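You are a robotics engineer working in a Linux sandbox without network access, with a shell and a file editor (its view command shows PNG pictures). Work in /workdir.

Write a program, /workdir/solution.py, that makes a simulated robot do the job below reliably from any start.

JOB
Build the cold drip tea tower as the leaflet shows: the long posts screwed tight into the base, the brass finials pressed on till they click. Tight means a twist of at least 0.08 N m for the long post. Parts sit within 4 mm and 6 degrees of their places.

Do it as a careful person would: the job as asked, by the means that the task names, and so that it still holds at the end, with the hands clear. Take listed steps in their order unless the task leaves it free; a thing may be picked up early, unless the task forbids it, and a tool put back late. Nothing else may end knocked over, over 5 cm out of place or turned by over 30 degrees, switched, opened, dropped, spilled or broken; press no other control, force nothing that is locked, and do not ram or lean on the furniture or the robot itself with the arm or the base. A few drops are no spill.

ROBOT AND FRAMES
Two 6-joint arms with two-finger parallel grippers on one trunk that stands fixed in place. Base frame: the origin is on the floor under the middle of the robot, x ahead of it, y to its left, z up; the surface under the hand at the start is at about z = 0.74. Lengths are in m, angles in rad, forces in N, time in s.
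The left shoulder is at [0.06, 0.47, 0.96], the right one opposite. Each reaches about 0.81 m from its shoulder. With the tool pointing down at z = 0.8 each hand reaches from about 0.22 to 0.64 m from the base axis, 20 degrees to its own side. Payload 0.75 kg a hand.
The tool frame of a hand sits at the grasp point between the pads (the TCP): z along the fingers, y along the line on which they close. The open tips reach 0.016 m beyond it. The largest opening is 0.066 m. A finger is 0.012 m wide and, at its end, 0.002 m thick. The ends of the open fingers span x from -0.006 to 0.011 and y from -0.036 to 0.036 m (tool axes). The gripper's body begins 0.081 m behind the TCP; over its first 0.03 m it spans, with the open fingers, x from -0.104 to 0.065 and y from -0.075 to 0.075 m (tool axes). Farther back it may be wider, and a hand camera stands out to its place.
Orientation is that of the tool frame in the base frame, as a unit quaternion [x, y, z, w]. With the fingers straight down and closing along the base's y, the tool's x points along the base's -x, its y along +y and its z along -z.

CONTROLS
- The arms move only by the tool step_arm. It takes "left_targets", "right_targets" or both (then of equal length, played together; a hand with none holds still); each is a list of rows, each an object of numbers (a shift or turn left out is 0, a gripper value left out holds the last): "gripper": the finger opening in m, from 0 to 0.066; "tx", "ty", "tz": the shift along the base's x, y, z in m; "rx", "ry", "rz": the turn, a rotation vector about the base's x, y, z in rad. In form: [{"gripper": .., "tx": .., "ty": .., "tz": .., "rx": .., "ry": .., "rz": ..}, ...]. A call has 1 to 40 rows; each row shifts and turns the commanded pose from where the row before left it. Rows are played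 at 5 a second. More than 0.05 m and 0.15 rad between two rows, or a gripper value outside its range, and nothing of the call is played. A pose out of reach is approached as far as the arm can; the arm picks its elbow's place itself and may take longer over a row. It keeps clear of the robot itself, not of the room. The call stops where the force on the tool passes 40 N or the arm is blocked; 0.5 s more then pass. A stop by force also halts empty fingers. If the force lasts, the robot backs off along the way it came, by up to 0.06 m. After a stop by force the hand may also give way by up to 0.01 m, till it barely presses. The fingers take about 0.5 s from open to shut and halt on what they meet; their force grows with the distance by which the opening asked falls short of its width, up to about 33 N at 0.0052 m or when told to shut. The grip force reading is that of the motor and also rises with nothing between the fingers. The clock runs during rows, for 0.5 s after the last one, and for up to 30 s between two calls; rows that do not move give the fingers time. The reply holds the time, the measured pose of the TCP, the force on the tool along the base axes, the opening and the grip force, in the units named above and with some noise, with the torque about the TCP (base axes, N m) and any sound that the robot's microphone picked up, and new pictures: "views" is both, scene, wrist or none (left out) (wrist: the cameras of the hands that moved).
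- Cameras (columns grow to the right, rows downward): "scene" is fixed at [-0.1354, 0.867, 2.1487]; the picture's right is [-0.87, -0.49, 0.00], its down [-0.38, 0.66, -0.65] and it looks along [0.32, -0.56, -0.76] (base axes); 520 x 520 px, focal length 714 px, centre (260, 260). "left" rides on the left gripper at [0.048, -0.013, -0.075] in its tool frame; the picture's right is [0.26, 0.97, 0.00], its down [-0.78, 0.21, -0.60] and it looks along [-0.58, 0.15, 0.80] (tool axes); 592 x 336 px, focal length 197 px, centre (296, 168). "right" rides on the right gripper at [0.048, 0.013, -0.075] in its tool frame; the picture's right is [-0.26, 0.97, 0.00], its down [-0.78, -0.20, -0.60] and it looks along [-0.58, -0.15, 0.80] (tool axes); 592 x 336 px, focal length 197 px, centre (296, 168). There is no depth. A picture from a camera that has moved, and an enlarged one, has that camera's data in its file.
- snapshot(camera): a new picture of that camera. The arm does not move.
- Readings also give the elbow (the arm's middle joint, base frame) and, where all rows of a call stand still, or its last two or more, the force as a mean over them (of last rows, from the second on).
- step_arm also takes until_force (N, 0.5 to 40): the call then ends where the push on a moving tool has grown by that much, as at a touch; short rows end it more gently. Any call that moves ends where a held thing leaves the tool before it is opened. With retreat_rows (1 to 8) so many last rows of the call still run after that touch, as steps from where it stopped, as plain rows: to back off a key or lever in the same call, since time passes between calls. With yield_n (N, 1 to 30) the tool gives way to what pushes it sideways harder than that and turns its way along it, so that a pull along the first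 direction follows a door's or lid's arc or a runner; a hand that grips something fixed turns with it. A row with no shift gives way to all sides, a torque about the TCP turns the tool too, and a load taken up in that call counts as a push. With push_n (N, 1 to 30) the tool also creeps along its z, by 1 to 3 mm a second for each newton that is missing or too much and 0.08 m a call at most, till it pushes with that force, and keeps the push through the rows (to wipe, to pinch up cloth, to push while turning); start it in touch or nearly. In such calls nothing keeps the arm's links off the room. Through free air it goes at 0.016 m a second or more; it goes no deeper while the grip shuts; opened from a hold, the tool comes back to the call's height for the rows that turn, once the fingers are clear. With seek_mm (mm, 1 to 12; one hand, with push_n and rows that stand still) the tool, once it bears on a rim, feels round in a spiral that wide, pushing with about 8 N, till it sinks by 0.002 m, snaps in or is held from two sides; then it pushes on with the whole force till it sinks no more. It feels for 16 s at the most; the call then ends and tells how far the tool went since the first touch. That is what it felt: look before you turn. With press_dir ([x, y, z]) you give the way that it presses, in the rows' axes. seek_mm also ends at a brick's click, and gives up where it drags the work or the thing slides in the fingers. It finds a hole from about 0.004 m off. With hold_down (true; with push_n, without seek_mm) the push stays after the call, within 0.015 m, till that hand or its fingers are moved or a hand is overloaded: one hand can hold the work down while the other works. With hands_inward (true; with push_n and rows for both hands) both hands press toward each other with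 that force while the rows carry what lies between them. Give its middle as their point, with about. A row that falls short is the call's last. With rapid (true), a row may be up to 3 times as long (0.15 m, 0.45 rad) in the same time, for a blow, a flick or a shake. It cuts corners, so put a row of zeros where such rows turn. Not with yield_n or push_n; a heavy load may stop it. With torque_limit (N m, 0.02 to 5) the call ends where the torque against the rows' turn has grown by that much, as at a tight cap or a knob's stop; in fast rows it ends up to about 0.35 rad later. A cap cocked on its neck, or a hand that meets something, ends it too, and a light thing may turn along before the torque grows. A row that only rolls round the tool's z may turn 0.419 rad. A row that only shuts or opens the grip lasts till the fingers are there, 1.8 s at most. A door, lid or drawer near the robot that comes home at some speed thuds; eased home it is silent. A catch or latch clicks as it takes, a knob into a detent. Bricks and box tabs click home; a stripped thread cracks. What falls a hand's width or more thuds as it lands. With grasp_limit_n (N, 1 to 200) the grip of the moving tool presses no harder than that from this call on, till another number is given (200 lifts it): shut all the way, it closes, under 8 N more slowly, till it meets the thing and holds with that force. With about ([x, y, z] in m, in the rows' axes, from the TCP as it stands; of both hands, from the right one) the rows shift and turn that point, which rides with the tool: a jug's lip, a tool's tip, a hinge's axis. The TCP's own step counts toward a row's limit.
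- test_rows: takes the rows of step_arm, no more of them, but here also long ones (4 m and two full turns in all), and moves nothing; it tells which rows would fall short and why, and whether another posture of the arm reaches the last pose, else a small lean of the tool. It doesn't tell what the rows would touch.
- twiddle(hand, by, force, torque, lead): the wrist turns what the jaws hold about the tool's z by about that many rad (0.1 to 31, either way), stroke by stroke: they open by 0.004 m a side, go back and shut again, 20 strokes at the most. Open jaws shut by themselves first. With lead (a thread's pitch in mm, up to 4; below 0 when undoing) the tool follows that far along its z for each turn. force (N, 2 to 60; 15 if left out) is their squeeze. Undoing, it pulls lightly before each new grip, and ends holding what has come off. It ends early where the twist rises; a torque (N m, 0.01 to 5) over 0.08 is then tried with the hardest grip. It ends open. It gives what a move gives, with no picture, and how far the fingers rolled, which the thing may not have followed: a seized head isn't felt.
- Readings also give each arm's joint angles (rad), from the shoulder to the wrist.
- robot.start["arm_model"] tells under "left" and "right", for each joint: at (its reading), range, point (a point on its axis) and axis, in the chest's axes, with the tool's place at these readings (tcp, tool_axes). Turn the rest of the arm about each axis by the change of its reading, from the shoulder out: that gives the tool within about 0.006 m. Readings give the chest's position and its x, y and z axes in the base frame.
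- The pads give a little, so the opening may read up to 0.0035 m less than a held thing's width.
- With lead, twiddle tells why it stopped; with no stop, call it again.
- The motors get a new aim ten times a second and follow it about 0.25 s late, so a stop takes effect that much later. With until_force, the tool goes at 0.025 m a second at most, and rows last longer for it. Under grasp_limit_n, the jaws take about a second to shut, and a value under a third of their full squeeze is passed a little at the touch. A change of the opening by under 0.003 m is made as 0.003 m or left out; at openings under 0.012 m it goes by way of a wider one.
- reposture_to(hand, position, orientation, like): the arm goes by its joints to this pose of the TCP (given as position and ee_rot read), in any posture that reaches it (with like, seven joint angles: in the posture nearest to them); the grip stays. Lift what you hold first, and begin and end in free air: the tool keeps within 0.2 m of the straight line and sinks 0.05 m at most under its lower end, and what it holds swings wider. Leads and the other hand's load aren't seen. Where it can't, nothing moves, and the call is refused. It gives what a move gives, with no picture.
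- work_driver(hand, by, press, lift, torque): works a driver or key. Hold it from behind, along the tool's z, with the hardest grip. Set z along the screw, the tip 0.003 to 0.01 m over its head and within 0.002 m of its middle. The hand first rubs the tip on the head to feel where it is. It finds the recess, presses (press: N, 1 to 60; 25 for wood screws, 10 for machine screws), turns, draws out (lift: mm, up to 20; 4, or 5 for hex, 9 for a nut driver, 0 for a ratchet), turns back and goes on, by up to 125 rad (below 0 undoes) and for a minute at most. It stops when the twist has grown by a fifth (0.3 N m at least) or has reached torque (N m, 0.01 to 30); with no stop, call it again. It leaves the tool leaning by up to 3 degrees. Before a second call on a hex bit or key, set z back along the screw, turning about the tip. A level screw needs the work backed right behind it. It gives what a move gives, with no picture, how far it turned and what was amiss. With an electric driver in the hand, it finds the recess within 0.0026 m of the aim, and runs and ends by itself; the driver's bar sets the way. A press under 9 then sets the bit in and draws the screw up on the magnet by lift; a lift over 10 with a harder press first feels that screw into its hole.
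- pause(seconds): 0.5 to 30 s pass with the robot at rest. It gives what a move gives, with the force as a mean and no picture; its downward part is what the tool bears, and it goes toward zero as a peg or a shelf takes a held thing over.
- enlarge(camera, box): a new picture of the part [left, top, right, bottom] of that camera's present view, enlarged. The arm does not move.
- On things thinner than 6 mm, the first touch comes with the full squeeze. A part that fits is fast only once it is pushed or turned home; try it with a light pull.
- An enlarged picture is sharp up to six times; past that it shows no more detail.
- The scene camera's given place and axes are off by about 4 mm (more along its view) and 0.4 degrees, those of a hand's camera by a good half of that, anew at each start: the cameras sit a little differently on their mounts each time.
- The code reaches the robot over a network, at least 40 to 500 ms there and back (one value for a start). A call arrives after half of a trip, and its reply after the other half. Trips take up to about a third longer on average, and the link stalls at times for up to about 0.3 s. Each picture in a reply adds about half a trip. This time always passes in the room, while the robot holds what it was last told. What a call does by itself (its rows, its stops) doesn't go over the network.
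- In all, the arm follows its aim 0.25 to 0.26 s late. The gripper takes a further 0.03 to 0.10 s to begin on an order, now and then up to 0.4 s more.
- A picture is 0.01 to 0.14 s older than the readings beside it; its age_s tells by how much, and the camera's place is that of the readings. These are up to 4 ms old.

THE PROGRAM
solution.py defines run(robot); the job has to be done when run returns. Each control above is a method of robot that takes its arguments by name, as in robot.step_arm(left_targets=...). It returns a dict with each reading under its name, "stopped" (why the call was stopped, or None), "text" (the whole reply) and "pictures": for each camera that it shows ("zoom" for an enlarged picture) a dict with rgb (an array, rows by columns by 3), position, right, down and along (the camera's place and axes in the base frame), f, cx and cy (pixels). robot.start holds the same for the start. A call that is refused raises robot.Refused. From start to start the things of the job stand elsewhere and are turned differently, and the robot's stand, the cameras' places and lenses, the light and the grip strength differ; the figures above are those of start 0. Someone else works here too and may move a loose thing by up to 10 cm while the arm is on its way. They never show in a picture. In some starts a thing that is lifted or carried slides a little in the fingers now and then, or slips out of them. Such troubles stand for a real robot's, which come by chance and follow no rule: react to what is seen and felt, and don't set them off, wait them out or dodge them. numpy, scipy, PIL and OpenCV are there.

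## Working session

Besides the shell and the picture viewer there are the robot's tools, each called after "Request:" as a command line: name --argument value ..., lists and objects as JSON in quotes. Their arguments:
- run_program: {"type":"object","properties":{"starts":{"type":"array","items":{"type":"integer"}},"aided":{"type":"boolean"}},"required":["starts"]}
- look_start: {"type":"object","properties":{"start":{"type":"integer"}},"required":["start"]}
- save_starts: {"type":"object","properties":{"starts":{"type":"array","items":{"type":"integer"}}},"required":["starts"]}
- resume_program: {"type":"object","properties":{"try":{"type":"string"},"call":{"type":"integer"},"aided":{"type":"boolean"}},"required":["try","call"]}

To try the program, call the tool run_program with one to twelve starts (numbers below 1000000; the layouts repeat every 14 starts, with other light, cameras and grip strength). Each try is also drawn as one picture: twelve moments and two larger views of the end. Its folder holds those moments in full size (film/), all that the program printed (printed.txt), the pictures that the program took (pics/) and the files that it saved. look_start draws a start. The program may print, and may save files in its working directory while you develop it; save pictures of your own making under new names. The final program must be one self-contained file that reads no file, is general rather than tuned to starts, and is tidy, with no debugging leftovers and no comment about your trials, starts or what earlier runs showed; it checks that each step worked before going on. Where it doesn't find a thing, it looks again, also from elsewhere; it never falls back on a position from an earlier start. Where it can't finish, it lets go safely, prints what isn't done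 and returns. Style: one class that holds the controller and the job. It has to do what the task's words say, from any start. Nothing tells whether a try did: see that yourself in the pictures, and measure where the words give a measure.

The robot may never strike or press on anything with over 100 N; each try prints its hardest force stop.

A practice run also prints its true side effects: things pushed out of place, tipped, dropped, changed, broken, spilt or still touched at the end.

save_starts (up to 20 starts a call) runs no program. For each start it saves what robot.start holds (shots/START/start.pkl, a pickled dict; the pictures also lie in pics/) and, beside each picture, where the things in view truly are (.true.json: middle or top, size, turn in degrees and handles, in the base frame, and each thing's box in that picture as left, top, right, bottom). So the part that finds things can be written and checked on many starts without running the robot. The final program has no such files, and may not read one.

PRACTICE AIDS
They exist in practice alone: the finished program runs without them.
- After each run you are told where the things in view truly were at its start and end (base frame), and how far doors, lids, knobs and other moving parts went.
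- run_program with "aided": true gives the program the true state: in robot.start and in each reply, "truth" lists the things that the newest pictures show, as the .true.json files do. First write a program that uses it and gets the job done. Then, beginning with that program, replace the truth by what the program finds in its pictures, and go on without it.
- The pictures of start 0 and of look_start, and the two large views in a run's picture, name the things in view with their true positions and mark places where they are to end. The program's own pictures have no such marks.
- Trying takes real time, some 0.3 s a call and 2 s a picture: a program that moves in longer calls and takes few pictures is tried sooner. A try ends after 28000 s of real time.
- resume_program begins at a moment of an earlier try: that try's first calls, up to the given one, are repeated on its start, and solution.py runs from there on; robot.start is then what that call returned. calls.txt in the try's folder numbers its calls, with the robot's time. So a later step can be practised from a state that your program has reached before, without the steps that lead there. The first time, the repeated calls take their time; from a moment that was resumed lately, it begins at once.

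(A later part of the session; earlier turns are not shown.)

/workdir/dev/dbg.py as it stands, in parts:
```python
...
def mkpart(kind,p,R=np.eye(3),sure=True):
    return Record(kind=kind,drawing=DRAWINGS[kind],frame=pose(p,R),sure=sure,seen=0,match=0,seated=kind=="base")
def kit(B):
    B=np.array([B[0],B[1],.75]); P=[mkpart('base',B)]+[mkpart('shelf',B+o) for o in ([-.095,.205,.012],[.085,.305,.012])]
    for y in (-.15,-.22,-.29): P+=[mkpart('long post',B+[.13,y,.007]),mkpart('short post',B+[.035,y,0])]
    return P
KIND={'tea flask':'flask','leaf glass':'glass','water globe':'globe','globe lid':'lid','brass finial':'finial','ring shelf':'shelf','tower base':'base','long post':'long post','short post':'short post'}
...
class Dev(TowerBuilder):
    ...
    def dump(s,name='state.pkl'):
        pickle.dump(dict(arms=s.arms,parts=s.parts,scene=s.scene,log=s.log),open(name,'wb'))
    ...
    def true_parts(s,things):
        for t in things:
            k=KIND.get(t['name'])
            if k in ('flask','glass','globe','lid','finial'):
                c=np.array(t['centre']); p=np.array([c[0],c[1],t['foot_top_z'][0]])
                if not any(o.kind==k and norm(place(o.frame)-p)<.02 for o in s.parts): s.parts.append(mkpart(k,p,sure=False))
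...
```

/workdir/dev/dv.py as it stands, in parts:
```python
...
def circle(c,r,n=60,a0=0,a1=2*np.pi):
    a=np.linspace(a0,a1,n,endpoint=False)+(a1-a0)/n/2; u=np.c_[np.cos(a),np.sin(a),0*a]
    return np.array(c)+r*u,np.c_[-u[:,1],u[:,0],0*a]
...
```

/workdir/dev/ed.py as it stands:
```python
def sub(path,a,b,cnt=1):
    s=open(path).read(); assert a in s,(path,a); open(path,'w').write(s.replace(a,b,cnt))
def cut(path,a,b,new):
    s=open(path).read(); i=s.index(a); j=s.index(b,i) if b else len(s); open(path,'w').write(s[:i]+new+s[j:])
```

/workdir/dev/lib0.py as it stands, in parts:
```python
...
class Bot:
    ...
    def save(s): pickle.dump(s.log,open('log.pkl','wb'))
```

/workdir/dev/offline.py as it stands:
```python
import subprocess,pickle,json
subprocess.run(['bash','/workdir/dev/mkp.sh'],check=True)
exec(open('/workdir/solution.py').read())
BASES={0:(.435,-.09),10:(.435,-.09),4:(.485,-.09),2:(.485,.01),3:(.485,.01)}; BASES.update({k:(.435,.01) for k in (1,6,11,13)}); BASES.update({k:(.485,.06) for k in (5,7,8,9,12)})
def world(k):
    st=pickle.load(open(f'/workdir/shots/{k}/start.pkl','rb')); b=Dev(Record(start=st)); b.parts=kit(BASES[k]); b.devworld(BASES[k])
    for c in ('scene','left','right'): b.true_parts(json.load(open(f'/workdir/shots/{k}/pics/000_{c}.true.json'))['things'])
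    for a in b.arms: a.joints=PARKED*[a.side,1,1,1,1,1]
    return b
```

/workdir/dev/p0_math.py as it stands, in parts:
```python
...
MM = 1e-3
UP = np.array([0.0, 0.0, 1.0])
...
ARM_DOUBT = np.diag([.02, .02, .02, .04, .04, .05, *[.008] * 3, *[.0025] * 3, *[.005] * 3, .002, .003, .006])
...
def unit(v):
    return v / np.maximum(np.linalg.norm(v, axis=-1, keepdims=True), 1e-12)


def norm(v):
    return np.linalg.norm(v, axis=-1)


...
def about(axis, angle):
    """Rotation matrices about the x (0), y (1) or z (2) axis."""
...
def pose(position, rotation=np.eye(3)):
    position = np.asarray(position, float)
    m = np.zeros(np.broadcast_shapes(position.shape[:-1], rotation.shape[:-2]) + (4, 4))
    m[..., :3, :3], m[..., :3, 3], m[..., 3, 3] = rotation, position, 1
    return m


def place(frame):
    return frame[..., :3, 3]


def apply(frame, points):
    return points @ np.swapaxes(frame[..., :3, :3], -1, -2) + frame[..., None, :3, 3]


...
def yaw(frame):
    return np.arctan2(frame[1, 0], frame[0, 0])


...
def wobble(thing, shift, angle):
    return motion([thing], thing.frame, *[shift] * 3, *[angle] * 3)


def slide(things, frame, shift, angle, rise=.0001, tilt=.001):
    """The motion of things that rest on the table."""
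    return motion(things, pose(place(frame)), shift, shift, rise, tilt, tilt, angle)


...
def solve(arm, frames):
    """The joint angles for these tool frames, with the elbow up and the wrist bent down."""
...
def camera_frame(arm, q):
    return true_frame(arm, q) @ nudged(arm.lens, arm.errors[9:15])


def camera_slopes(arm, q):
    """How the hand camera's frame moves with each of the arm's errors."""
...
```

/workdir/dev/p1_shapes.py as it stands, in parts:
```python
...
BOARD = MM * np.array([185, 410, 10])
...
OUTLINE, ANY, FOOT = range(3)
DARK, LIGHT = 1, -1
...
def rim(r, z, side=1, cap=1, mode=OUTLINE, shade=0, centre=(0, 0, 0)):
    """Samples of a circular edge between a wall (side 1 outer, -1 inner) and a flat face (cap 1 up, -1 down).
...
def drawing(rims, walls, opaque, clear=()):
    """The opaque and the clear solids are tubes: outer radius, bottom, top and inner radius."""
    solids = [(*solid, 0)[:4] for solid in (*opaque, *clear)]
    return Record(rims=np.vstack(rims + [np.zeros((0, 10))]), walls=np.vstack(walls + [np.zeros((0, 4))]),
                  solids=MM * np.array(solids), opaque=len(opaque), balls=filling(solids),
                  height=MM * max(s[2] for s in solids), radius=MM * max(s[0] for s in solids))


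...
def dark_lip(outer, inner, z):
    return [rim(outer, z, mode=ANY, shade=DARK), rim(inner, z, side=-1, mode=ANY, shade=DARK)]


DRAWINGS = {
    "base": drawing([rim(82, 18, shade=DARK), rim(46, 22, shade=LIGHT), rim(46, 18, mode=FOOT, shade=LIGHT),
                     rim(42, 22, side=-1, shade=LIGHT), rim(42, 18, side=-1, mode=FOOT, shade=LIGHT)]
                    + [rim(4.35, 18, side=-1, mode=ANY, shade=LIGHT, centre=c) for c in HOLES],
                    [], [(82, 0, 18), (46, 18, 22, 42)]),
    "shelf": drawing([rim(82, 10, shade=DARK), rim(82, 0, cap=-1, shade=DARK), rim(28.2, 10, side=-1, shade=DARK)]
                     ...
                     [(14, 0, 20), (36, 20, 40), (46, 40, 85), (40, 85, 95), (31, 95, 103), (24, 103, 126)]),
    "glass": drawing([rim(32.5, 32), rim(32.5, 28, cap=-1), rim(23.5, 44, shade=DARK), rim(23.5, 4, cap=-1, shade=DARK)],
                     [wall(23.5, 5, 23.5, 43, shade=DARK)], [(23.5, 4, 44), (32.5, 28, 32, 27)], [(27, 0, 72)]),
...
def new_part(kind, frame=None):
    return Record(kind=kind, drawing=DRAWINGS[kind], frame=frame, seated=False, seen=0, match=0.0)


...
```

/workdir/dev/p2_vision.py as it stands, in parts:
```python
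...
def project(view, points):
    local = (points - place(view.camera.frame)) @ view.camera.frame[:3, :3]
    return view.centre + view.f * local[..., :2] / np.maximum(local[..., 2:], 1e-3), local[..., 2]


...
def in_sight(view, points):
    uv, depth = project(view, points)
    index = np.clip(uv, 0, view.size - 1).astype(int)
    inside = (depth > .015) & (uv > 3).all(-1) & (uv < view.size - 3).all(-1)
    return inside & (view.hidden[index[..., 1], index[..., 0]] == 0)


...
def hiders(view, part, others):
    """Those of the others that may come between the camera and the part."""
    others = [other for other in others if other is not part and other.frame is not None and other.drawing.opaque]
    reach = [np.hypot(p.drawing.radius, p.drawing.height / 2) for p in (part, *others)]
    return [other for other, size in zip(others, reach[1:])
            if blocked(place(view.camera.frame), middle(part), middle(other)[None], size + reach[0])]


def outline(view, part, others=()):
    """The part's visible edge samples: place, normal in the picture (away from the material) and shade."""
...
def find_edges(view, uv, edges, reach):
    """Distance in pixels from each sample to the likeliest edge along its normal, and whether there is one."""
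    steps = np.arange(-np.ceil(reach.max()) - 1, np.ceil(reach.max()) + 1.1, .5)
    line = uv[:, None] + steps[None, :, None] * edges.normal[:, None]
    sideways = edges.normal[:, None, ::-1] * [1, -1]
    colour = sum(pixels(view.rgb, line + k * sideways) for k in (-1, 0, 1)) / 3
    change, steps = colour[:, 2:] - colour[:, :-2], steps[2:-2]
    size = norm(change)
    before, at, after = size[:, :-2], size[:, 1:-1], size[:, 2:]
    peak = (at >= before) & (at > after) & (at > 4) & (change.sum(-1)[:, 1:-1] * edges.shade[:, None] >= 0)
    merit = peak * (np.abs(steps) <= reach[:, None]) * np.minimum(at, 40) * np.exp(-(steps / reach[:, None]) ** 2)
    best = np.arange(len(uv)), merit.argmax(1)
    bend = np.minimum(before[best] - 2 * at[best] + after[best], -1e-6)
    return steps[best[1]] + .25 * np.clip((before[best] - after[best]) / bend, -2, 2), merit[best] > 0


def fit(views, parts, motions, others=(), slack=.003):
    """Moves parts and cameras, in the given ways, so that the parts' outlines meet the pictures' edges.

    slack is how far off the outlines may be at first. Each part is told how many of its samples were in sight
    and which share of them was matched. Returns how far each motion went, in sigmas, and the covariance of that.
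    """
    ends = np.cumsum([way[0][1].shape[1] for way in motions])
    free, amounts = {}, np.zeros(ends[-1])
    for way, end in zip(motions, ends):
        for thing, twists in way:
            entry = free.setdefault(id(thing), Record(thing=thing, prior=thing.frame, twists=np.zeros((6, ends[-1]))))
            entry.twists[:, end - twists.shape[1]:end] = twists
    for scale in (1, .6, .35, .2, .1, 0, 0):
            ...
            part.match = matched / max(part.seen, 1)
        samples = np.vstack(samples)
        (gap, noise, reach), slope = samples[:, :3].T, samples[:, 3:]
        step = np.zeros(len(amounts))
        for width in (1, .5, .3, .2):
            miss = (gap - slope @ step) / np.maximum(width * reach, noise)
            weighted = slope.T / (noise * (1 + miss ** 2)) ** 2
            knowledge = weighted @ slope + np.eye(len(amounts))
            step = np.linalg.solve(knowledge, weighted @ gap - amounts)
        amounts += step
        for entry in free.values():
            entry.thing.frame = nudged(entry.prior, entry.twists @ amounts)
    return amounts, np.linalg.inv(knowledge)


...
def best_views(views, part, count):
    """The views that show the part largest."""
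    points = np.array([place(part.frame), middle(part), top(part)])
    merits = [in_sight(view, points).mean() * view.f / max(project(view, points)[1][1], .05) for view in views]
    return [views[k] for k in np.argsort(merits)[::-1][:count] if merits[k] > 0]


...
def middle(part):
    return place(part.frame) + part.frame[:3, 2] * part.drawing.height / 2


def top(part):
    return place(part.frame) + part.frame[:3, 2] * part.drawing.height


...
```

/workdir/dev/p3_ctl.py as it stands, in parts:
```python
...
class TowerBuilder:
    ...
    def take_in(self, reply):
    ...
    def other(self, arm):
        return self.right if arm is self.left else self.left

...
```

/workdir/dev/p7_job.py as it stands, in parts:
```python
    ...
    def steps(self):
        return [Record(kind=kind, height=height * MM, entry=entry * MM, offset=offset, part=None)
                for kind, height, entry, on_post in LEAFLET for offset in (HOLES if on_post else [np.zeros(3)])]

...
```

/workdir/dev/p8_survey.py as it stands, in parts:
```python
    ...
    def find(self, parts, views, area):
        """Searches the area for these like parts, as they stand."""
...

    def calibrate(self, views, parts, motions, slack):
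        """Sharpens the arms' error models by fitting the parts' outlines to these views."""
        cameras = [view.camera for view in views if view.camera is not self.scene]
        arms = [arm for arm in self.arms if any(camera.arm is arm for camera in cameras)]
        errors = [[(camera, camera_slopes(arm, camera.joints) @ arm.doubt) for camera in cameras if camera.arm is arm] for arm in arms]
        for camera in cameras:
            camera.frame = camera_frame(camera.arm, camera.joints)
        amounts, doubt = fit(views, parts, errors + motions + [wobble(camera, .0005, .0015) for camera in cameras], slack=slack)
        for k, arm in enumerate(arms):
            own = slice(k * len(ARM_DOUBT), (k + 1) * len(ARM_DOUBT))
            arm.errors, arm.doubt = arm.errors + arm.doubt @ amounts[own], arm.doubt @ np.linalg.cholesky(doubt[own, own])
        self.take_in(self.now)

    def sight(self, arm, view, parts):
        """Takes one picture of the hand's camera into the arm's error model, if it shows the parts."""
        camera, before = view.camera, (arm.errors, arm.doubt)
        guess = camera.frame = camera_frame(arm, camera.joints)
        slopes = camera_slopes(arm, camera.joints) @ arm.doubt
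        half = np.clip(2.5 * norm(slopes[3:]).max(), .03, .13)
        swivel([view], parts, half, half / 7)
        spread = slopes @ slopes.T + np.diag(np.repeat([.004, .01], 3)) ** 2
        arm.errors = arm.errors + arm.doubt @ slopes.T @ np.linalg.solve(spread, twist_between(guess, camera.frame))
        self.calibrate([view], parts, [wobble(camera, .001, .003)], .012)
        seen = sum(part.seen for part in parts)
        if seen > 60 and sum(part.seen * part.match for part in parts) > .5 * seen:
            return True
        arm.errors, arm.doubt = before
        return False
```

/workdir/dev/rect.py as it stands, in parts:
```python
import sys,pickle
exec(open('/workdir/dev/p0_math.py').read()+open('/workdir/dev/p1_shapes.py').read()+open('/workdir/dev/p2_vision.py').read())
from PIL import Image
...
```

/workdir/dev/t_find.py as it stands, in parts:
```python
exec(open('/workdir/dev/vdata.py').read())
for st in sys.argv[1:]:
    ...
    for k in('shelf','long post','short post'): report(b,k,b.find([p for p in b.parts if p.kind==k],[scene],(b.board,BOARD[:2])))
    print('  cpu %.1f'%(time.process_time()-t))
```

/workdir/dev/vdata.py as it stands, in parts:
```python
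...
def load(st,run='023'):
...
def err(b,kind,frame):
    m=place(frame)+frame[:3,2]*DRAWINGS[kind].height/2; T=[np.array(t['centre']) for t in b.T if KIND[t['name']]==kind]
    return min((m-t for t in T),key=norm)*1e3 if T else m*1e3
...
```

```bash
cd /workdir/dev; python3 - <<'E'
from ed import *
sub('p2_vision.py','def fit(views, parts, motions, others=(), slack=.003):','def fit(views, parts, motions, others=(), slack=.003, gone=()):')
sub('p2_vision.py','''    slack is how far off the outlines may be at first. Each part is told how many of its samples were in sight
    and which share of them was matched. Returns how far each motion went, in sigmas, and the covariance of that.''',
'''    slack is how far off the outlines may be at first, and gone how far the first motions have gone already.
    Each part is told how many of its samples were in sight and which share of them was matched.
    Returns how far each motion went, in sigmas, and the covariance of that.''')
sub('p2_vision.py','weighted @ gap - amounts)','weighted @ gap - amounts - np.pad(gone, (0, len(amounts) - len(gone))))')
cut('p8_survey.py','    def calibrate(','    def sight(','''    def calibrate(self, views, parts, motions, slack, afresh=False):
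        """Sharpens the arms' error models by fitting the parts' outlines to these views, or makes them afresh."""
        cameras = [view.camera for view in views if view.camera is not self.scene]
        arms = [arm for arm in self.arms if any(camera.arm is arm for camera in cameras)]
        doubts = [ARM_DOUBT if afresh else arm.doubt for arm in arms]
        errors = [[(camera, camera_slopes(arm, camera.joints) @ doubt) for camera in cameras if camera.arm is arm]
                  for arm, doubt in zip(arms, doubts)]
        for camera in cameras:
            camera.frame = camera_frame(camera.arm, camera.joints)
        gone = np.ravel([afresh * arm.errors / np.diag(ARM_DOUBT) for arm in arms])
        motions = errors + motions + [wobble(camera, .0005, .0015) for camera in cameras]
        amounts, covariance = fit(views, parts, motions, self.parts, slack, gone)
        for k, (arm, doubt) in enumerate(zip(arms, doubts)):
            own = slice(k * len(ARM_DOUBT), (k + 1) * len(ARM_DOUBT))
            arm.errors, arm.doubt = arm.errors + doubt @ amounts[own], doubt @ np.linalg.cholesky(covariance[own, own])
        self.take_in(self.now)

    def adjust(self, views, slack):
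        """Fits the arms, the scene camera and all found parts to each other."""
        parts = [part for part in self.parts if part.frame is not None]
        motions = [wobble(self.scene, .006, .008), slide(parts, self.base.frame, .01, .01, 0, 0)]
        motions += [slide([part], part.frame, .005, .03, .0002 if part is self.base else .002) for part in parts]
        self.calibrate(views, parts, motions, slack, afresh=True)
        self.board = place(self.base.frame) * [1, 1, 0] + self.board * UP

''')
E
cat > t_reg.py <<'E'
exec(open('/workdir/dev/vdata.py').read())
for st in sys.argv[1:]:
    b,scene,views=load(st); t=time.process_time(); print('start',st)
    b.board=np.array([.47,0,.75]); b.parts=[new_part(k) for k in ['base']+['shelf']*2]; b.base=b.parts[0]
    b.find([b.base],[scene],(b.board,(.16,.3))); b.board=place(b.base.frame)*[1,1,0]+.75*UP
    f=b.find(b.parts[1:],[scene],(b.board,BOARD[:2]))
    for p,e in zip(b.parts[1:],f):
        if e[0]<.45: p.frame=None
    known=[p for p in b.parts if p.frame is not None]
    good=[v for v in views if v.tag=='cal' and b.sight(v.camera.arm,v,known)]
    for slack in (.008,.003):
        b.adjust([scene]+good,slack)
        print('  ',len(good),[(p.seen,round(p.match,2),err(b,p.kind,p.frame)) for p in known])
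    for a in b.arms: print('  ',a.errors*1e3)
    for v in views: 
        if not any(v is g for g in good): v.camera.frame=camera_frame(v.camera.arm,v.camera.joints)
    pickle.dump((b,scene,views),open(f'/tmp/reg{st}.pkl','wb'))
    print('  cpu %.1f'%(time.process_time()-t))
E
export OMP_NUM_THREADS=1; (python3 t_reg.py 14 16 19 25 > /tmp/o1 2>&1 & sleep 3; python3 t_reg.py 18 22 23 27 > /tmp/o2 2>&1; wait); cat /tmp/o1 /tmp/o2
```

```text
start 14
   16 [(3814, np.float64(0.83), array([ 1.8, -0.1,  0.2])), (1256, np.float64(0.93), array([ 0.3,  1. , -1.2])), (1342, np.float64(0.84), array([ 0.6, -0. , -1.4]))]
   16 [(3815, np.float64(0.83), array([1.2, 0.6, 0.2])), (1256, np.float64(0.93), array([-0.2,  1.7, -1.3])), (1342, np.float64(0.85), array([ 0.1,  0.7, -1.4]))]
   [-15.6   2.5   2.5  60.3   4.   36.7  -1.3  -2.3  -2.1  -0.6   0.2   0.1   4.    2.6   0.4  -0.3  -1.6  -4.2]
   [  6.5   7.8  -5.5 -26.7   8.  -36.6   1.7   0.3  -0.    1.2   1.9  -0.1  -2.3  -0.6  -0.7   0.7  -0.3   0.3]
  cpu 6.8
start 16
   16 [(3984, np.float64(0.83), array([-2.9, -5.6, -0.1])), (1160, np.float64(0.75), array([-3.1, -4.8, -2.5])), (1381, np.float64(0.83), array([-2.8, -4.7, -2.7]))]
   16 [(3985, np.float64(0.83), array([-0.5, -4. , -0.1])), (1160, np.float64(0.75), array([-0.3, -3. , -2.5])), (1381, np.float64(0.83), array([ 0.1, -3.2, -2.6]))]
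   [ 13.8  -5.4   2.8 -66.6 -32.4   6.8  -3.8   3.9  -3.6  -0.6  -1.2   0.    0.7   4.4   0.3  -1.5   1.    1.2]
   [-22.5  -1.4  -4.3  71.9  24.   -3.2   1.6  -8.6  -1.5   0.9   2.3  -0.2   0.5  -4.9  -0.4  -0.9   0.6   1. ]
  cpu 6.5
start 19
   14 [(3617, np.float64(0.84), array([ 1.5, -3.9, -0. ])), (788, np.float64(0.86), array([ 1.4, -3.4, -1.9])), (1453, np.float64(0.83), array([ 1.6, -3.3, -1.9]))]
   14 [(3617, np.float64(0.84), array([ 2. , -1.8, -0. ])), (787, np.float64(0.86), array([ 1.9, -1.3, -1.8])), (1453, np.float64(0.83), array([ 2.1, -1.2, -1.8]))]
   [-1.9  1.4 -3.7  1.3 14.2 34.7  3.7  0.5 -1.3  0.1  1.  -0.6  1.4 -2.5  0.1 -0.7  0.7  1.6]
   [ 19.    1.2   3.5 -41.2 -41.8   5.1  -4.6  -5.1   2.1   1.9   0.9   0.6   1.5  -3.7  -0.   -0.8   0.5   1. ]
  cpu 5.5
start 25
   1 [(124, np.float64(0.2), array([114.5, -25.9,  -0. ])), (327, np.float64(0.91), array([-6. ,  8.3,  0.8]))]
   1 [(124, np.float64(0.19), array([116.7, -27.3,  -0. ])), (327, np.float64(0.91), array([-4.6,  8.7,  2.2]))]
   [  1.9  -3.8   1.5  55.   32.5 -20.5  -3.4  -1.    3.5   0.2  -0.2  -0.4  -1.    0.3  -0.2  -0.1   0.1   0.1]
   [0. 0. 0. 0. 0. 0. 0. 0. 0. 0. 0. 0. 0. 0. 0. 0. 0. 0.]
  cpu 3.8
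start 18
   16 [(3781, np.float64(0.83), array([-5.1,  0.1, -0.1])), (1223, np.float64(0.91), array([-5.3,  1.4, -2.1]))]
   16 [(3782, np.float64(0.83), array([-4.4, -0.6, -0.1])), (1223, np.float64(0.9), array([-4.4,  0.5, -2.3]))]
   [-7.8 -5.3 14.3 22.7 24.7 60.8  1.3  0.1 -2.1  0.6 -0.4  1.1  2.1  6.8  0.7  0.  -2.7 -8. ]
   [ 20.5   0.6  -3.2 -61.9  14.8  29.7  -2.5   0.4   0.1   0.1  -1.4   2.9   1.4   7.    0.6   1.1  -0.2  -2.7]
  cpu 5.4
start 22
   16 [(3706, np.float64(0.83), array([-3.2, -5.4, -0.2])), (787, np.float64(0.83), array([-2.6, -3.7, -3.2])), (1330, np.float64(0.8), array([-1.7, -4.3, -3.9]))]
   16 [(3706, np.float64(0.83), array([-2.4, -3.2, -0.2])), (787, np.float64(0.83), array([-2.1, -1.6, -3.3])), (1330, np.float64(0.8), array([-1.3, -2. , -4.1]))]
   [-17.1   1.4  -0.8  41.7   7.9  29.7   0.2  -0.5  -1.8  -2.7  -0.7   1.4   1.1  -2.7   0.6  -1.    0.9  -1.2]
   [ 0.4 13.4 -5.7 -2.5  6.6 70.9 -3.5 -4.7  4.  -0.7 -2.2  1.3 -5.3  3.1  1.1 -1.4  0.5 -1.2]
  cpu 6.1
start 23
   8 [(860, np.float64(0.38), array([-90.9, 204.6,   0.1])), (1139, np.float64(0.9), array([ 5.1, -1.8, -3.5]))]
   8 [(860, np.float64(0.39), array([-91.5, 203.2,   0.1])), (1139, np.float64(0.9), array([ 4.6, -3.4, -3.6]))]
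   [ 12.5  -9.6  -2.  -70.8 -19.6  13.7   0.    4.1  -2.9   1.7  -1.2  -0.9   0.1   5.7   0.3   0.2   0.8   1. ]
   [ -5.1  -1.5   5.   11.1 -10.  -52.6   0.3   0.2  -0.1   0.8   0.3  -1.    0.2  -0.8  -0.5  -0.6   0.8   2.3]
  cpu 2.6
start 27
   14 [(3555, np.float64(0.73), array([ 0.5, -2.6,  0. ])), (1336, np.float64(0.9), array([ 1. , -1.9, -0.5]))]
   14 [(3554, np.float64(0.73), array([-3. , -2.9,  0. ])), (1336, np.float64(0.9), array([-1.5, -2.4, -0.5]))]
   [  9.  -11.4   3.  -40.8  17.7  -1.4   3.5   1.4  -5.   -0.3  -1.    0.4  -0.8  -0.2   0.2   0.6   0.1  -0.7]
   [  4.4  -6.4   0.8 -28.1  30.9 -15.5   1.2  -1.9  -1.2   3.7   0.7  -0.6   4.5   0.6  -0.1   0.5   0.8   0.6]
  cpu 4.3
```

```bash
cd /workdir/dev; cat > t_shape.py <<'E'
exec(open('/workdir/dev/vdata.py').read())
def families(kind):
    d=DRAWINGS[kind]; out=[]
    r=d.rims; 
    if len(r):
        ang=np.arctan2(r[:,4],r[:,3]); starts=[i for i in range(len(r)) if abs(ang[i])<1e-9]+[len(r)]
        for a,e in zip(starts,starts[1:]):
            c=r[a:e,:3].mean(0); out.append(('rim r%.1f z%.1f s%d c%d m%d'%(norm(r[a,:3]-c)*1e3,c[2]*1e3,*r[a,6:9]),r[a:e],d.walls[:0],c))
    w=d.walls
    if len(w):
        cuts=[0]+[i for i in range(1,len(w)) if abs(w[i,2]-w[i-1,2])>1e-9 or abs(w[i,0]-w[i-1,0]-w[i,2]*(w[i,1]-w[i-1,1]))>1e-6 or w[i,1]<w[i-1,1]]+[len(w)]
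        for a,e in zip(cuts,cuts[1:]): out.append(('wall r%.1f z%.1f-%.1f'%(w[a,0]*1e3,w[a,1]*1e3,w[e-1,1]*1e3),r[:0],w[a:e],np.zeros(3)))
    return out
def resid(views,part,others,acc,reachmm=1.5):
    for name,rims,walls,c in families(part.kind):
        p=Record(**vars(part)); p.drawing=Record(**vars(part.drawing)); p.drawing.rims=rims; p.drawing.walls=walls
        for v in views:
            e=outline(v,p,hiders(v,p,[o for o in others if o is not part]))
            if len(e.points)<3: continue
            uv,depth=project(v,e.points); reach=np.clip(reachmm*MM*v.f/depth,2,30); gap,found=find_edges(v,uv,e,reach)
            loc=apply(np.linalg.inv(p.frame),e.points)-c; rad=unit(loc*[1,1,0])@p.frame[:3,:3].T
            dr=((project(v,e.points+MM*rad)[0]-uv)*e.normal).sum(1); dz=((project(v,e.points+MM*p.frame[:3,2])[0]-uv)*e.normal).sum(1)
            acc.setdefault((part.kind,name),[]).append(np.c_[gap,dr,dz,found])
def summary(acc):
    for k,rows in acc.items():
        A=np.vstack(rows); n=len(A); A=A[A[:,3]>0]; x=np.zeros(2)
        if len(A)<5: print(k,'n',n,'none'); continue
        for it in range(20):
            r=A[:,0]-A[:,1:3]@x; w=1/(1+(r/.5)**2); x=np.linalg.solve((A[:,1:3].T*w)@A[:,1:3]+np.eye(2)*.5,(A[:,1:3].T*w)@A[:,0])
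        print('%-10s %-34s n%6d found %.2f inl %.2f  dr %.2f dz %.2f  meanpx %.2f'%(*k,n,len(A)/n,(np.abs(r)<.8).sum()/n,*x,np.median(A[:,0])))
def truth_world(st):
    b,scene,views=pickle.load(open(f'/tmp/reg{st}.pkl','rb'))
    B=np.round(place(b.base.frame)[:2]/.005)*.005; B=BASES[int(st)%14]; old=b.parts; b.parts=kit(B); b.base=b.parts[0]; b.true_parts(b.T)
    for p in b.parts:
        if p.kind in('base','shelf'): p.frame=pose(place(p.frame),about(2,0.))
    b.parts=[p for p in b.parts if not any(KIND[t['name']]==p.kind and t['tilt']>2 and norm(np.array(t['centre'])-middle(p))<.03 for t in b.T)]
    return b,scene,views,old
if __name__=='__main__':
  acc={}
  for st in sys.argv[1:]:
    b,scene,views,old=truth_world(st); print(st,[round(np.degrees(yaw(p.frame)),1) for p in old if p.frame is not None])
    for p in b.parts[:3]:
        o=[o for o in old if o.frame is not None and norm(place(o.frame)-place(p.frame))<.02]
        p.frame=pose(place(p.frame),about(2,np.round(yaw(o[0].frame)/(np.pi/6))*np.pi/6 if o else 0.))
    cal=[v for v in views if v.tag=='cal']; K=b.parts[:9]
    for slack in (.008,.004,.002): b.calibrate([scene]+cal,K,[wobble(scene.camera,.006,.008)],slack,afresh=True)
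    for v in views:
        if v.tag!='cal': v.camera.frame=camera_frame(v.camera.arm,v.camera.joints)
    for p in b.parts: resid(cal if p in K else views,p,b.parts,acc)
    pickle.dump((b,scene,views),open(f'/tmp/tru{st}.pkl','wb'))
  summary(acc)
E
sed -i 's/resid(cal if p in K else views/resid(cal if any(p is k for k in K) else views/' t_shape.py
export OMP_NUM_THREADS=1; python3 t_shape.py 14 16 18 19 22 27
```

```text
14 [np.float64(0.2), np.float64(0.3), np.float64(0.3)]
16 [np.float64(-0.1), np.float64(-0.1), np.float64(-0.1)]
18 [np.float64(-0.0), np.float64(0.0)]
19 [np.float64(0.0), np.float64(0.0), np.float64(0.0)]
22 [np.float64(-0.1), np.float64(-0.1), np.float64(-0.1)]
27 [np.float64(15.9), np.float64(-0.3)]
base       rim r82.0 z18.0 s1 c1 m0           n  4515 found 1.00 inl 1.00  dr 0.04 dz -1.14  meanpx -0.29
base       rim r46.0 z22.0 s1 c1 m0           n  3835 found 1.00 inl 1.00  dr 0.17 dz 0.50  meanpx 0.20
base       rim r46.0 z18.0 s1 c1 m2           n  3179 found 0.99 inl 0.98  dr 0.13 dz 3.56  meanpx -0.76
base       rim r42.0 z22.0 s-1 c1 m0          n  2929 found 1.00 inl 0.99  dr 0.08 dz 0.51  meanpx 0.11
base       rim r42.0 z18.0 s-1 c1 m2          n  3496 found 1.00 inl 0.99  dr 0.18 dz 2.91  meanpx -0.76
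base       rim r4.3 z18.0 s-1 c1 m1           n  3164 found 0.84 inl 0.83  dr -0.70 dz -0.52  meanpx 0.40
shelf      rim r82.0 z10.0 s1 c1 m0           n  4521 found 0.99 inl 0.99  dr -0.06 dz -0.23  meanpx -0.10
shelf      rim r82.0 z0.0 s1 c-1 m0           n  2922 found 0.80 inl 0.73  dr -0.28 dz -0.94  meanpx 0.04
shelf      rim r28.2 z10.0 s-1 c1 m0          n  1772 found 0.66 inl 0.63  dr -0.14 dz -0.09  meanpx 0.05
shelf      rim r5.5 z10.0 s-1 c1 m1           n  3084 found 0.99 inl 0.96  dr -0.37 dz 0.24  meanpx 0.22
long post  rim r9.4 z134.0 s1 c1 m0           n   914 found 0.95 inl 0.65  dr -0.07 dz -0.63  meanpx -0.35
long post  rim r9.4 z9.0 s1 c-1 m0            n  1715 found 0.99 inl 0.96  dr -0.22 dz -0.24  meanpx -0.05
long post  rim r3.4 z158.0 s1 c1 m0           n   959 found 0.94 inl 0.64  dr 0.18 dz -0.47  meanpx -0.21
long post  wall r9.4 z12.2-131.8              n 17175 found 0.98 inl 0.93  dr -0.21 dz -0.00  meanpx -0.14
long post  wall r4.9 z137.0-153.0             n  2571 found 0.99 inl 0.88  dr -0.22 dz 0.00  meanpx -0.19
short post rim r9.4 z85.0 s1 c1 m0            n   937 found 0.96 inl 0.78  dr -0.21 dz -0.70  meanpx -0.38
short post rim r9.4 z0.0 s1 c-1 m0            n  1309 found 1.00 inl 0.98  dr -0.37 dz -0.28  meanpx -0.14
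short post rim r3.4 z105.0 s1 c1 m0           n  1007 found 0.97 inl 0.76  dr 0.13 dz -1.07  meanpx -0.33
short post rim r9.4 z15.0 s1 c1 m2            n  1279 found 0.91 inl 0.67  dr 0.16 dz 1.15  meanpx -0.13
short post wall r9.4 z3.0-83.0                n 12111 found 1.00 inl 0.96  dr -0.28 dz -0.00  meanpx -0.18
short post wall r4.9 z88.0-100.0              n  2003 found 0.99 inl 0.86  dr -0.17 dz 0.00  meanpx -0.11
long post  wall r3.9 z2.6-6.9                 n    56 found 0.98 inl 0.77  dr 2.97 dz -0.00  meanpx 1.24
flask      rim r24.0 z90.0 s1 c1 m1           n  2290 found 0.94 inl 0.72  dr -0.03 dz -0.53  meanpx 0.04
flask      rim r21.2 z90.0 s-1 c1 m1          n  2004 found 0.94 inl 0.71  dr -0.26 dz -0.58  meanpx 0.22
glass      rim r32.5 z32.0 s1 c1 m0           n   775 found 0.95 inl 0.68  dr 0.14 dz -0.01  meanpx 0.02
glass      rim r32.5 z28.0 s1 c-1 m0          n   890 found 0.97 inl 0.75  dr -0.66 dz -0.27  meanpx -0.38
glass      rim r23.5 z44.0 s1 c1 m0           n   757 found 0.97 inl 0.76  dr 0.30 dz -0.65  meanpx -0.03
glass      rim r23.5 z4.0 s1 c-1 m0           n   584 found 0.78 inl 0.56  dr 0.57 dz -4.06  meanpx 1.34
glass      wall r23.5 z6.0-42.0               n   940 found 0.84 inl 0.63  dr 0.14 dz -0.00  meanpx 0.08
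globe      rim r24.0 z126.0 s1 c1 m1          n  1365 found 0.91 inl 0.66  dr -0.05 dz -0.55  meanpx 0.01
globe      rim r21.2 z126.0 s-1 c1 m1         n  1199 found 0.90 inl 0.65  dr -0.16 dz -0.50  meanpx 0.24
lid        rim r26.0 z13.0 s1 c1 m0           n  1831 found 0.96 inl 0.89  dr -0.37 dz -0.54  meanpx -0.34
lid        rim r26.0 z8.0 s1 c-1 m0           n  1908 found 0.98 inl 0.86  dr -0.44 dz -1.25  meanpx 0.06
lid        rim r20.4 z0.0 s1 c-1 m0           n   698 found 0.95 inl 0.82  dr 1.14 dz 1.62  meanpx -0.15
lid        rim r7.8 z31.0 s1 c1 m1            n  1089 found 0.89 inl 0.55  dr 0.36 dz -1.08  meanpx 0.23
lid        wall r8.5 z15.1-25.9               n   897 found 0.94 inl 0.62  dr -0.10 dz 0.02  meanpx -0.06
finial     rim r10.5 z0.0 s1 c-1 m0           n  2019 found 0.98 inl 0.92  dr -0.33 dz 0.35  meanpx -0.30
finial     rim r10.5 z22.5 s1 c1 m0           n  1991 found 0.98 inl 0.85  dr -0.16 dz -1.13  meanpx -0.41
finial     wall r10.5 z2.1-10.9               n  1769 found 0.98 inl 0.88  dr -0.22 dz -0.00  meanpx -0.16
finial     wall r11.0 z14.7-16.4              n   630 found 0.95 inl 0.66  dr 0.20 dz -0.06  meanpx 0.15
finial     wall r11.7 z18.8-20.9              n   662 found 0.97 inl 0.82  dr -0.55 dz -0.19  meanpx -0.42
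finial     wall r9.0 z23.4-24.5               n    52 found 0.96 inl 0.69  dr -0.30 dz -0.58  meanpx -0.48
```

```bash
cd /workdir/dev; python3 - <<'E'
from ed import *
sub('p1_shapes.py','''[rim(82, 18, shade=DARK), rim(46, 22, shade=LIGHT), rim(46, 18, mode=FOOT, shade=LIGHT),
                     rim(42, 22, side=-1, shade=LIGHT), rim(42, 18, side=-1, mode=FOOT, shade=LIGHT)]''',
'''[rim(82, 17.5, shade=DARK), rim(46, 22, mode=ANY, shade=LIGHT), rim(42, 22, side=-1, mode=ANY, shade=LIGHT)]''')
sub('p1_shapes.py','''"glass": drawing([rim(32.5, 32), rim(32.5, 28, cap=-1), rim(23.5, 44, shade=DARK), rim(23.5, 4, cap=-1, shade=DARK)],''',
'''"glass": drawing([rim(32.5, 32), rim(32.5, 28, cap=-1), rim(23.5, 44, shade=DARK), rim(24, 1, cap=-1, shade=DARK)] + dark_lip(27, 24.5, 72),''')
sub('p2_vision.py','''    return steps[best[1]] + .25 * np.clip((before[best] - after[best]) / bend, -2, 2), merit[best] > 0''',
'''    glare = .17 * np.sign(change.sum(-1)[:, 1:-1][best])
    return steps[best[1]] + .25 * np.clip((before[best] - after[best]) / bend, -2, 2) + glare, merit[best] > 0''')
E
cat > t_shape2.py <<'E'
__name__='x'; exec(open('/workdir/dev/t_shape.py').read())
acc={}; kind=sys.argv[1]; ims=[]
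for st in sys.argv[2:]:
    b,scene,views=pickle.load(open(f'/tmp/tru{st}.pkl','rb'))
    for p in b.parts+b.fixtures: p.drawing=DRAWINGS[p.kind]
    P=[p for p in b.parts if p.kind==kind]
    if kind=='cup': P=[mkpart('cup',place(b.base.frame)+[-.085,-.35,0])]
    if not P: continue
    p=P[0]; V=[v for v in views if v.tag==kind] if kind!='cup' else best_views(views,p,2)
    for v in V:
        fit([v],[p],[wobble(v.camera,.002,.004)],b.parts,.006); resid([v],p,b.parts,acc,2)
        u=project(v,middle(p))[0].astype(int); im=np.pad(v.rgb,((200,200),(200,200),(0,0)))[u[1]+200-100:u[1]+200+100,u[0]+100:u[0]+300].clip(0,255).astype(np.uint8)
        im=cv2.resize(im,None,fx=2.6,fy=2.6,interpolation=cv2.INTER_CUBIC)
        for x in project(v,outline(v,p,hiders(v,p,b.parts)).points)[0]: cv2.circle(im,tuple(((x-u+100)*2.6).astype(int).tolist()),1,(0,0,255),-1)
        ims.append(im)
summary(acc); ims=(ims+[ims[0]*0]*6)[:6]
Image.fromarray(np.vstack([np.hstack(ims[:3]),np.hstack(ims[3:])])).save('/tmp/m.png')
E
export OMP_NUM_THREADS=1; python3 t_shape.py 14 16 18 19 22 | head -14; python3 t_shape2.py glass 14 16 18 19 22
```

```text
14 [np.float64(0.2), np.float64(0.3), np.float64(0.3)]
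16 [np.float64(-0.1), np.float64(-0.1), np.float64(-0.1)]
18 [np.float64(-0.0), np.float64(0.0)]
19 [np.float64(0.0), np.float64(0.0), np.float64(0.0)]
22 [np.float64(-0.1), np.float64(-0.1), np.float64(-0.1)]
base       rim r82.0 z17.5 s1 c1 m0           n  3754 found 1.00 inl 1.00  dr 0.06 dz -0.07  meanpx 0.01
base       rim r46.0 z22.0 s1 c1 m1           n  5855 found 1.00 inl 1.00  dr 0.07 dz 0.34  meanpx 0.04
base       rim r42.0 z22.0 s-1 c1 m1          n  5349 found 1.00 inl 1.00  dr 0.01 dz 0.10  meanpx 0.01
base       rim r4.3 z18.0 s-1 c1 m1           n  2645 found 1.00 inl 1.00  dr -0.43 dz -0.21  meanpx 0.24
shelf      rim r82.0 z10.0 s1 c1 m0           n  3899 found 1.00 inl 0.99  dr 0.06 dz -0.20  meanpx -0.02
shelf      rim r82.0 z0.0 s1 c-1 m0           n  2485 found 0.78 inl 0.71  dr -0.15 dz -1.33  meanpx 0.23
shelf      rim r28.2 z10.0 s-1 c1 m0          n  1536 found 0.66 inl 0.63  dr -0.25 dz -0.03  meanpx 0.14
shelf      rim r5.5 z10.0 s-1 c1 m1           n  2650 found 0.99 inl 0.95  dr -0.13 dz 0.03  meanpx 0.07
long post  rim r9.4 z134.0 s1 c1 m0           n   743 found 0.94 inl 0.67  dr -0.07 dz -0.32  meanpx -0.22
glass      rim r32.5 z32.0 s1 c1 m0           n    98 found 0.94 inl 0.40  dr 0.52 dz -0.23  meanpx 0.60
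glass      rim r32.5 z28.0 s1 c-1 m0          n   133 found 1.00 inl 0.80  dr -0.00 dz 1.49  meanpx -1.24
glass      rim r23.5 z44.0 s1 c1 m0           n   130 found 1.00 inl 0.84  dr -0.27 dz 0.55  meanpx 0.25
glass      rim r24.0 z1.0 s1 c-1 m0           n   106 found 0.95 inl 0.58  dr 0.63 dz 0.48  meanpx 0.77
glass      rim r27.0 z72.0 s1 c1 m1           n   270 found 0.97 inl 0.87  dr 0.05 dz 0.02  meanpx 0.09
glass      rim r24.5 z72.0 s-1 c1 m1          n   245 found 0.99 inl 0.84  dr -0.02 dz -0.11  meanpx 0.06
glass      wall r23.5 z6.0-42.0               n   140 found 0.91 inl 0.52  dr 0.62 dz -0.00  meanpx 1.03
```

View /tmp/m.png

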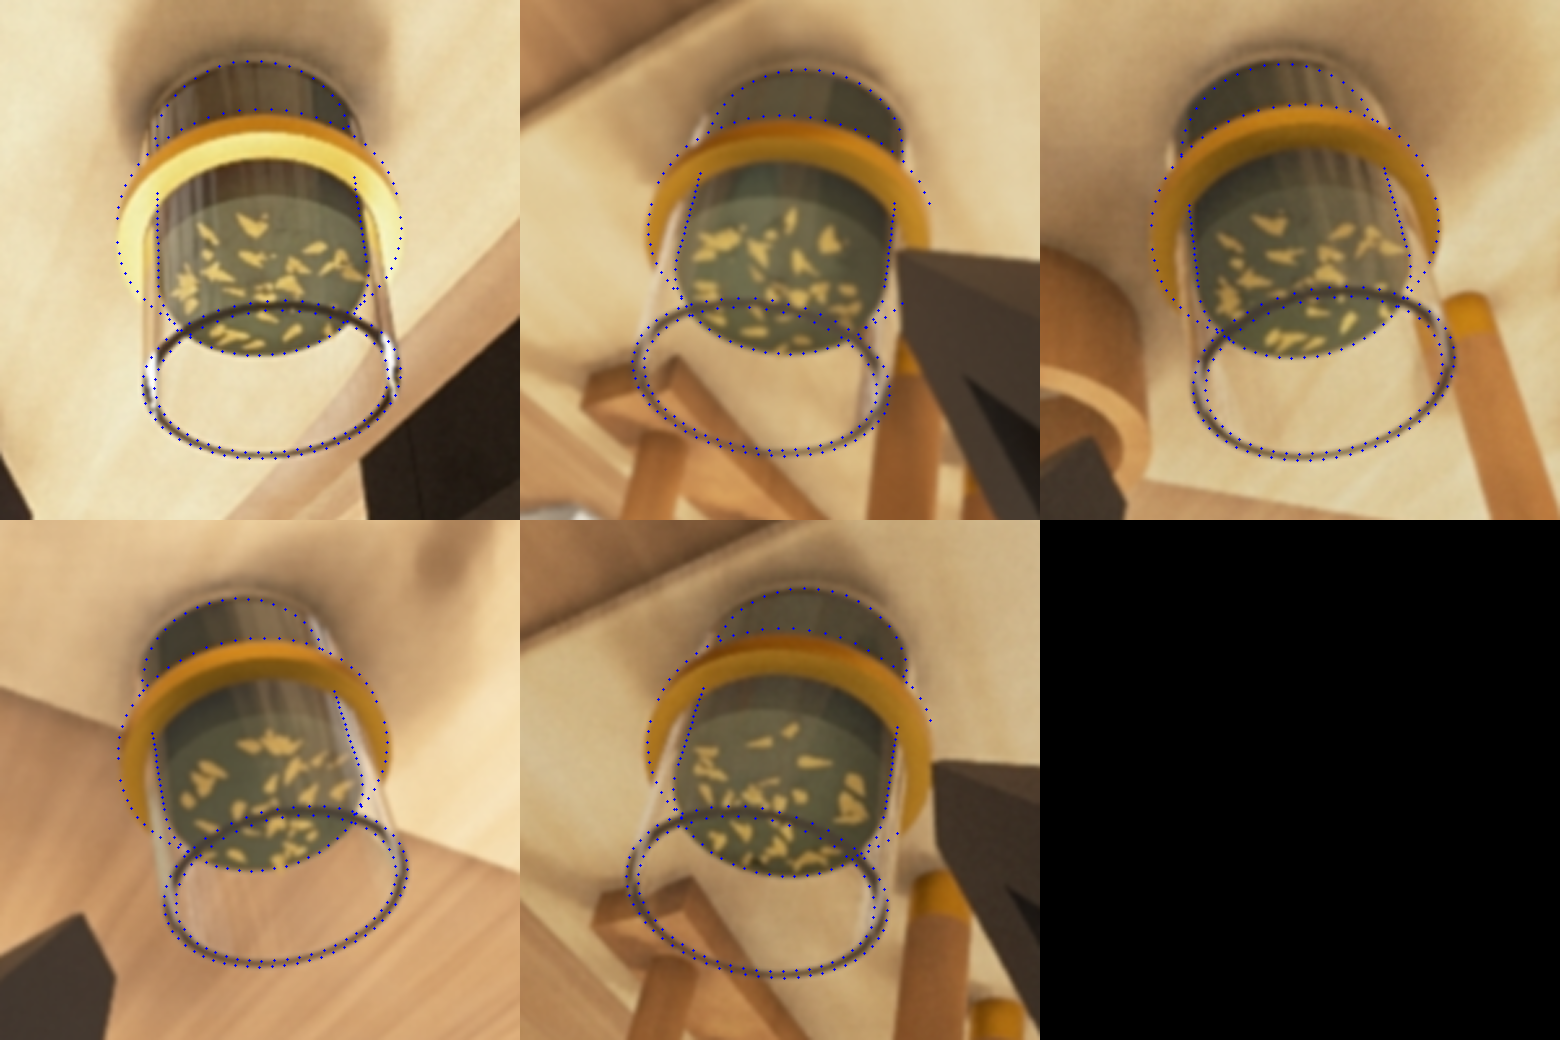

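```bash
cd /workdir; ls runs/023_start19/film runs/023_start19/pics | tail -50; cat runs/023_start19/calls.txt | sed -n 75,110p
```

```text
011_zoom.json
011_zoom.png
012_zoom.json
012_zoom.png
013_zoom.json
013_zoom.png
014_zoom.json
014_zoom.png
018_left.json
018_left.png
022_left.json
022_left.png
026_left.json
026_left.png
030_left.json
030_left.png
033_left.json
033_left.png
037_left.json
037_left.png
041_left.json
041_left.png
045_left.json
045_left.png
050_right.json
050_right.png
054_right.json
054_right.png
058_right.json
058_right.png
062_right.json
062_right.png
065_right.json
065_right.png
069_right.json
069_right.png
073_right.json
073_right.png
077_right.json
077_right.png
082_zoom.json
082_zoom.png
086_zoom.json
086_zoom.png
090_zoom.json
090_zoom.png
094_zoom.json
094_zoom.png
100_zoom.json
100_zoom.png
75 142.0 s enlarge
76 148.1 s step_arm
77 148.9 s reposture_to
78 154.2 s step_arm
79 155.0 s reposture_to
80 155.1 s enlarge
81 160.3 s step_arm
82 161.1 s reposture_to
83 166.1 s step_arm
84 166.9 s reposture_to
85 168.1 s step_arm
86 168.9 s reposture_to
87 170.5 s step_arm
88 171.7 s step_arm
89 172.7 s step_arm
90 173.6 s step_arm
91 174.8 s step_arm
92 176.2 s step_arm
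93 177.0 s reposture_to
94 178.8 s step_arm
95 180.0 s step_arm
96 181.2 s step_arm
97 182.3 s step_arm
98 183.5 s step_arm
99 184.9 s step_arm
100 185.7 s reposture_to
101 187.5 s step_arm
102 188.3 s reposture_to
103 189.1 s reposture_to
104 189.8 s reposture_to
105 190.7 s reposture_to
106 192.1 s step_arm
107 192.8 s reposture_to
108 194.6 s step_arm
109 195.8 s step_arm
110 196.8 s step_arm
```

```bash
cd /workdir/dev; cat > t_crop.py <<'E'
__name__='x'; exec(open('/workdir/dev/t_shape.py').read())
kind=sys.argv[1]; ims=[]
for st in sys.argv[2:]:
    b,scene,views=pickle.load(open(f'/tmp/tru{st}.pkl','rb'))
    for p in b.parts+b.fixtures: p.drawing=DRAWINGS[p.kind]
    p=[p for p in b.parts if p.kind==kind][0]; print(st,place(p.frame))
    for v in [scene]+views:
        u,d=project(v,middle(p)); 
        if not in_sight(v,np.array([middle(p),top(p),place(p.frame)])).all(): continue
        h=int(.085*v.f/d); u=u.astype(int); el=np.degrees(np.arcsin(unit(place(v.camera.frame)-middle(p))[2]))
        if h<28: continue
        im=np.pad(v.rgb,((400,400),(400,400),(0,0)))[u[1]+400-h:u[1]+400+h,u[0]+400-h:u[0]+400+h].clip(0,255).astype(np.uint8)
        im=cv2.resize(im,(300,300),interpolation=cv2.INTER_CUBIC); cv2.putText(im,'%s %s el%.0f'%(st,v.tag,el),(5,20),0,.6,(255,0,0),2)
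        for x in project(v,outline(v,p,hiders(v,p,b.parts)).points)[0]: cv2.circle(im,tuple(((x-u+h)*150/h).astype(int).tolist()),0,(0,0,255),-1)
        ims.append(im)
ims=(ims+[ims[0]*0]*24)[:min(24,(len(ims)+5)//6*6)]
Image.fromarray(np.vstack([np.hstack(ims[k:k+6]) for k in range(0,len(ims),6)])).save('/tmp/m.png')
E
python3 t_crop.py globe 19 22 18
```

```text
19 [ 0.4 -0.2  0.8]
22 [ 0.4 -0.2  0.8]
18 [ 0.3 -0.5  0.8]
```

View /tmp/m.png

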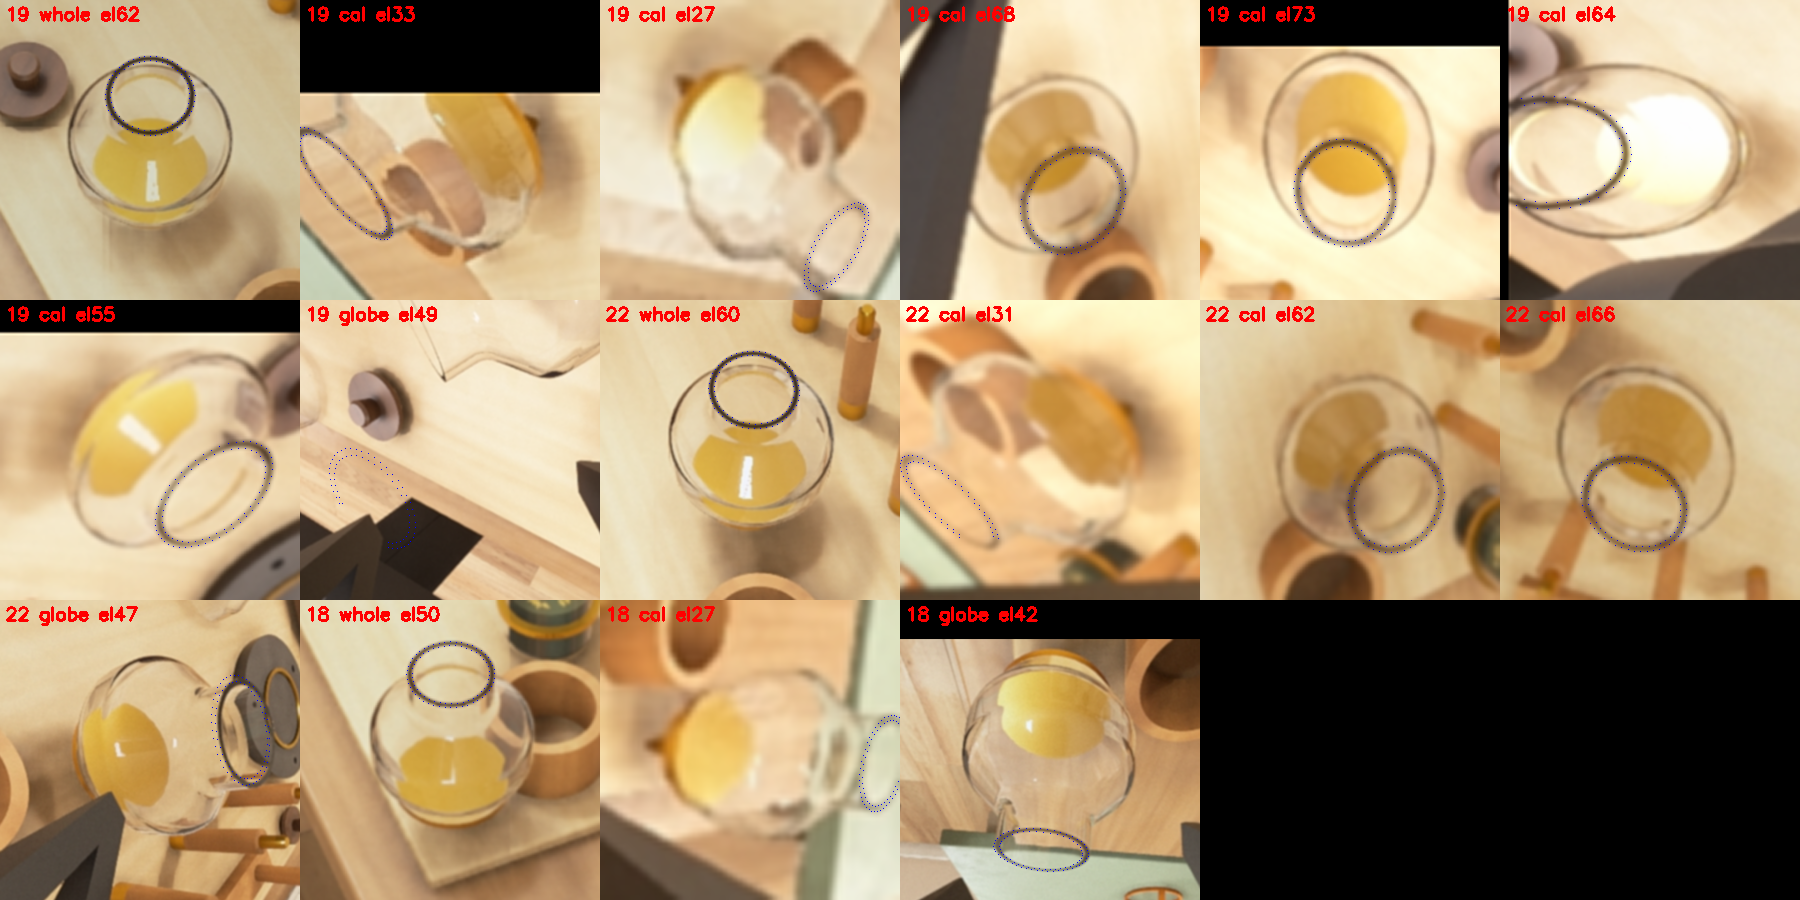

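```bash
cd /workdir; ls runs/023_start19/film; python3 - <<'E'
from PIL import Image
import glob
fs=[f'/workdir/runs/023_start19/pics/{n}_zoom.png' for n in ('082','086','090','094','100')]
ims=[Image.open(f) for f in fs]
W=Image.new('RGB',(592*3,336*2))
for k,im in enumerate(ims): W.paste(im,(592*(k%3),336*(k//3)))
W.save('/tmp/m.png')
E
```

```text
00_0s.png
01_18s.png
02_41s.png
03_61s.png
04_84s.png
05_105s.png
06_134s.png
07_166s.png
08_196s.png
09_231s.png
10_271s.png
11_314s.png
```

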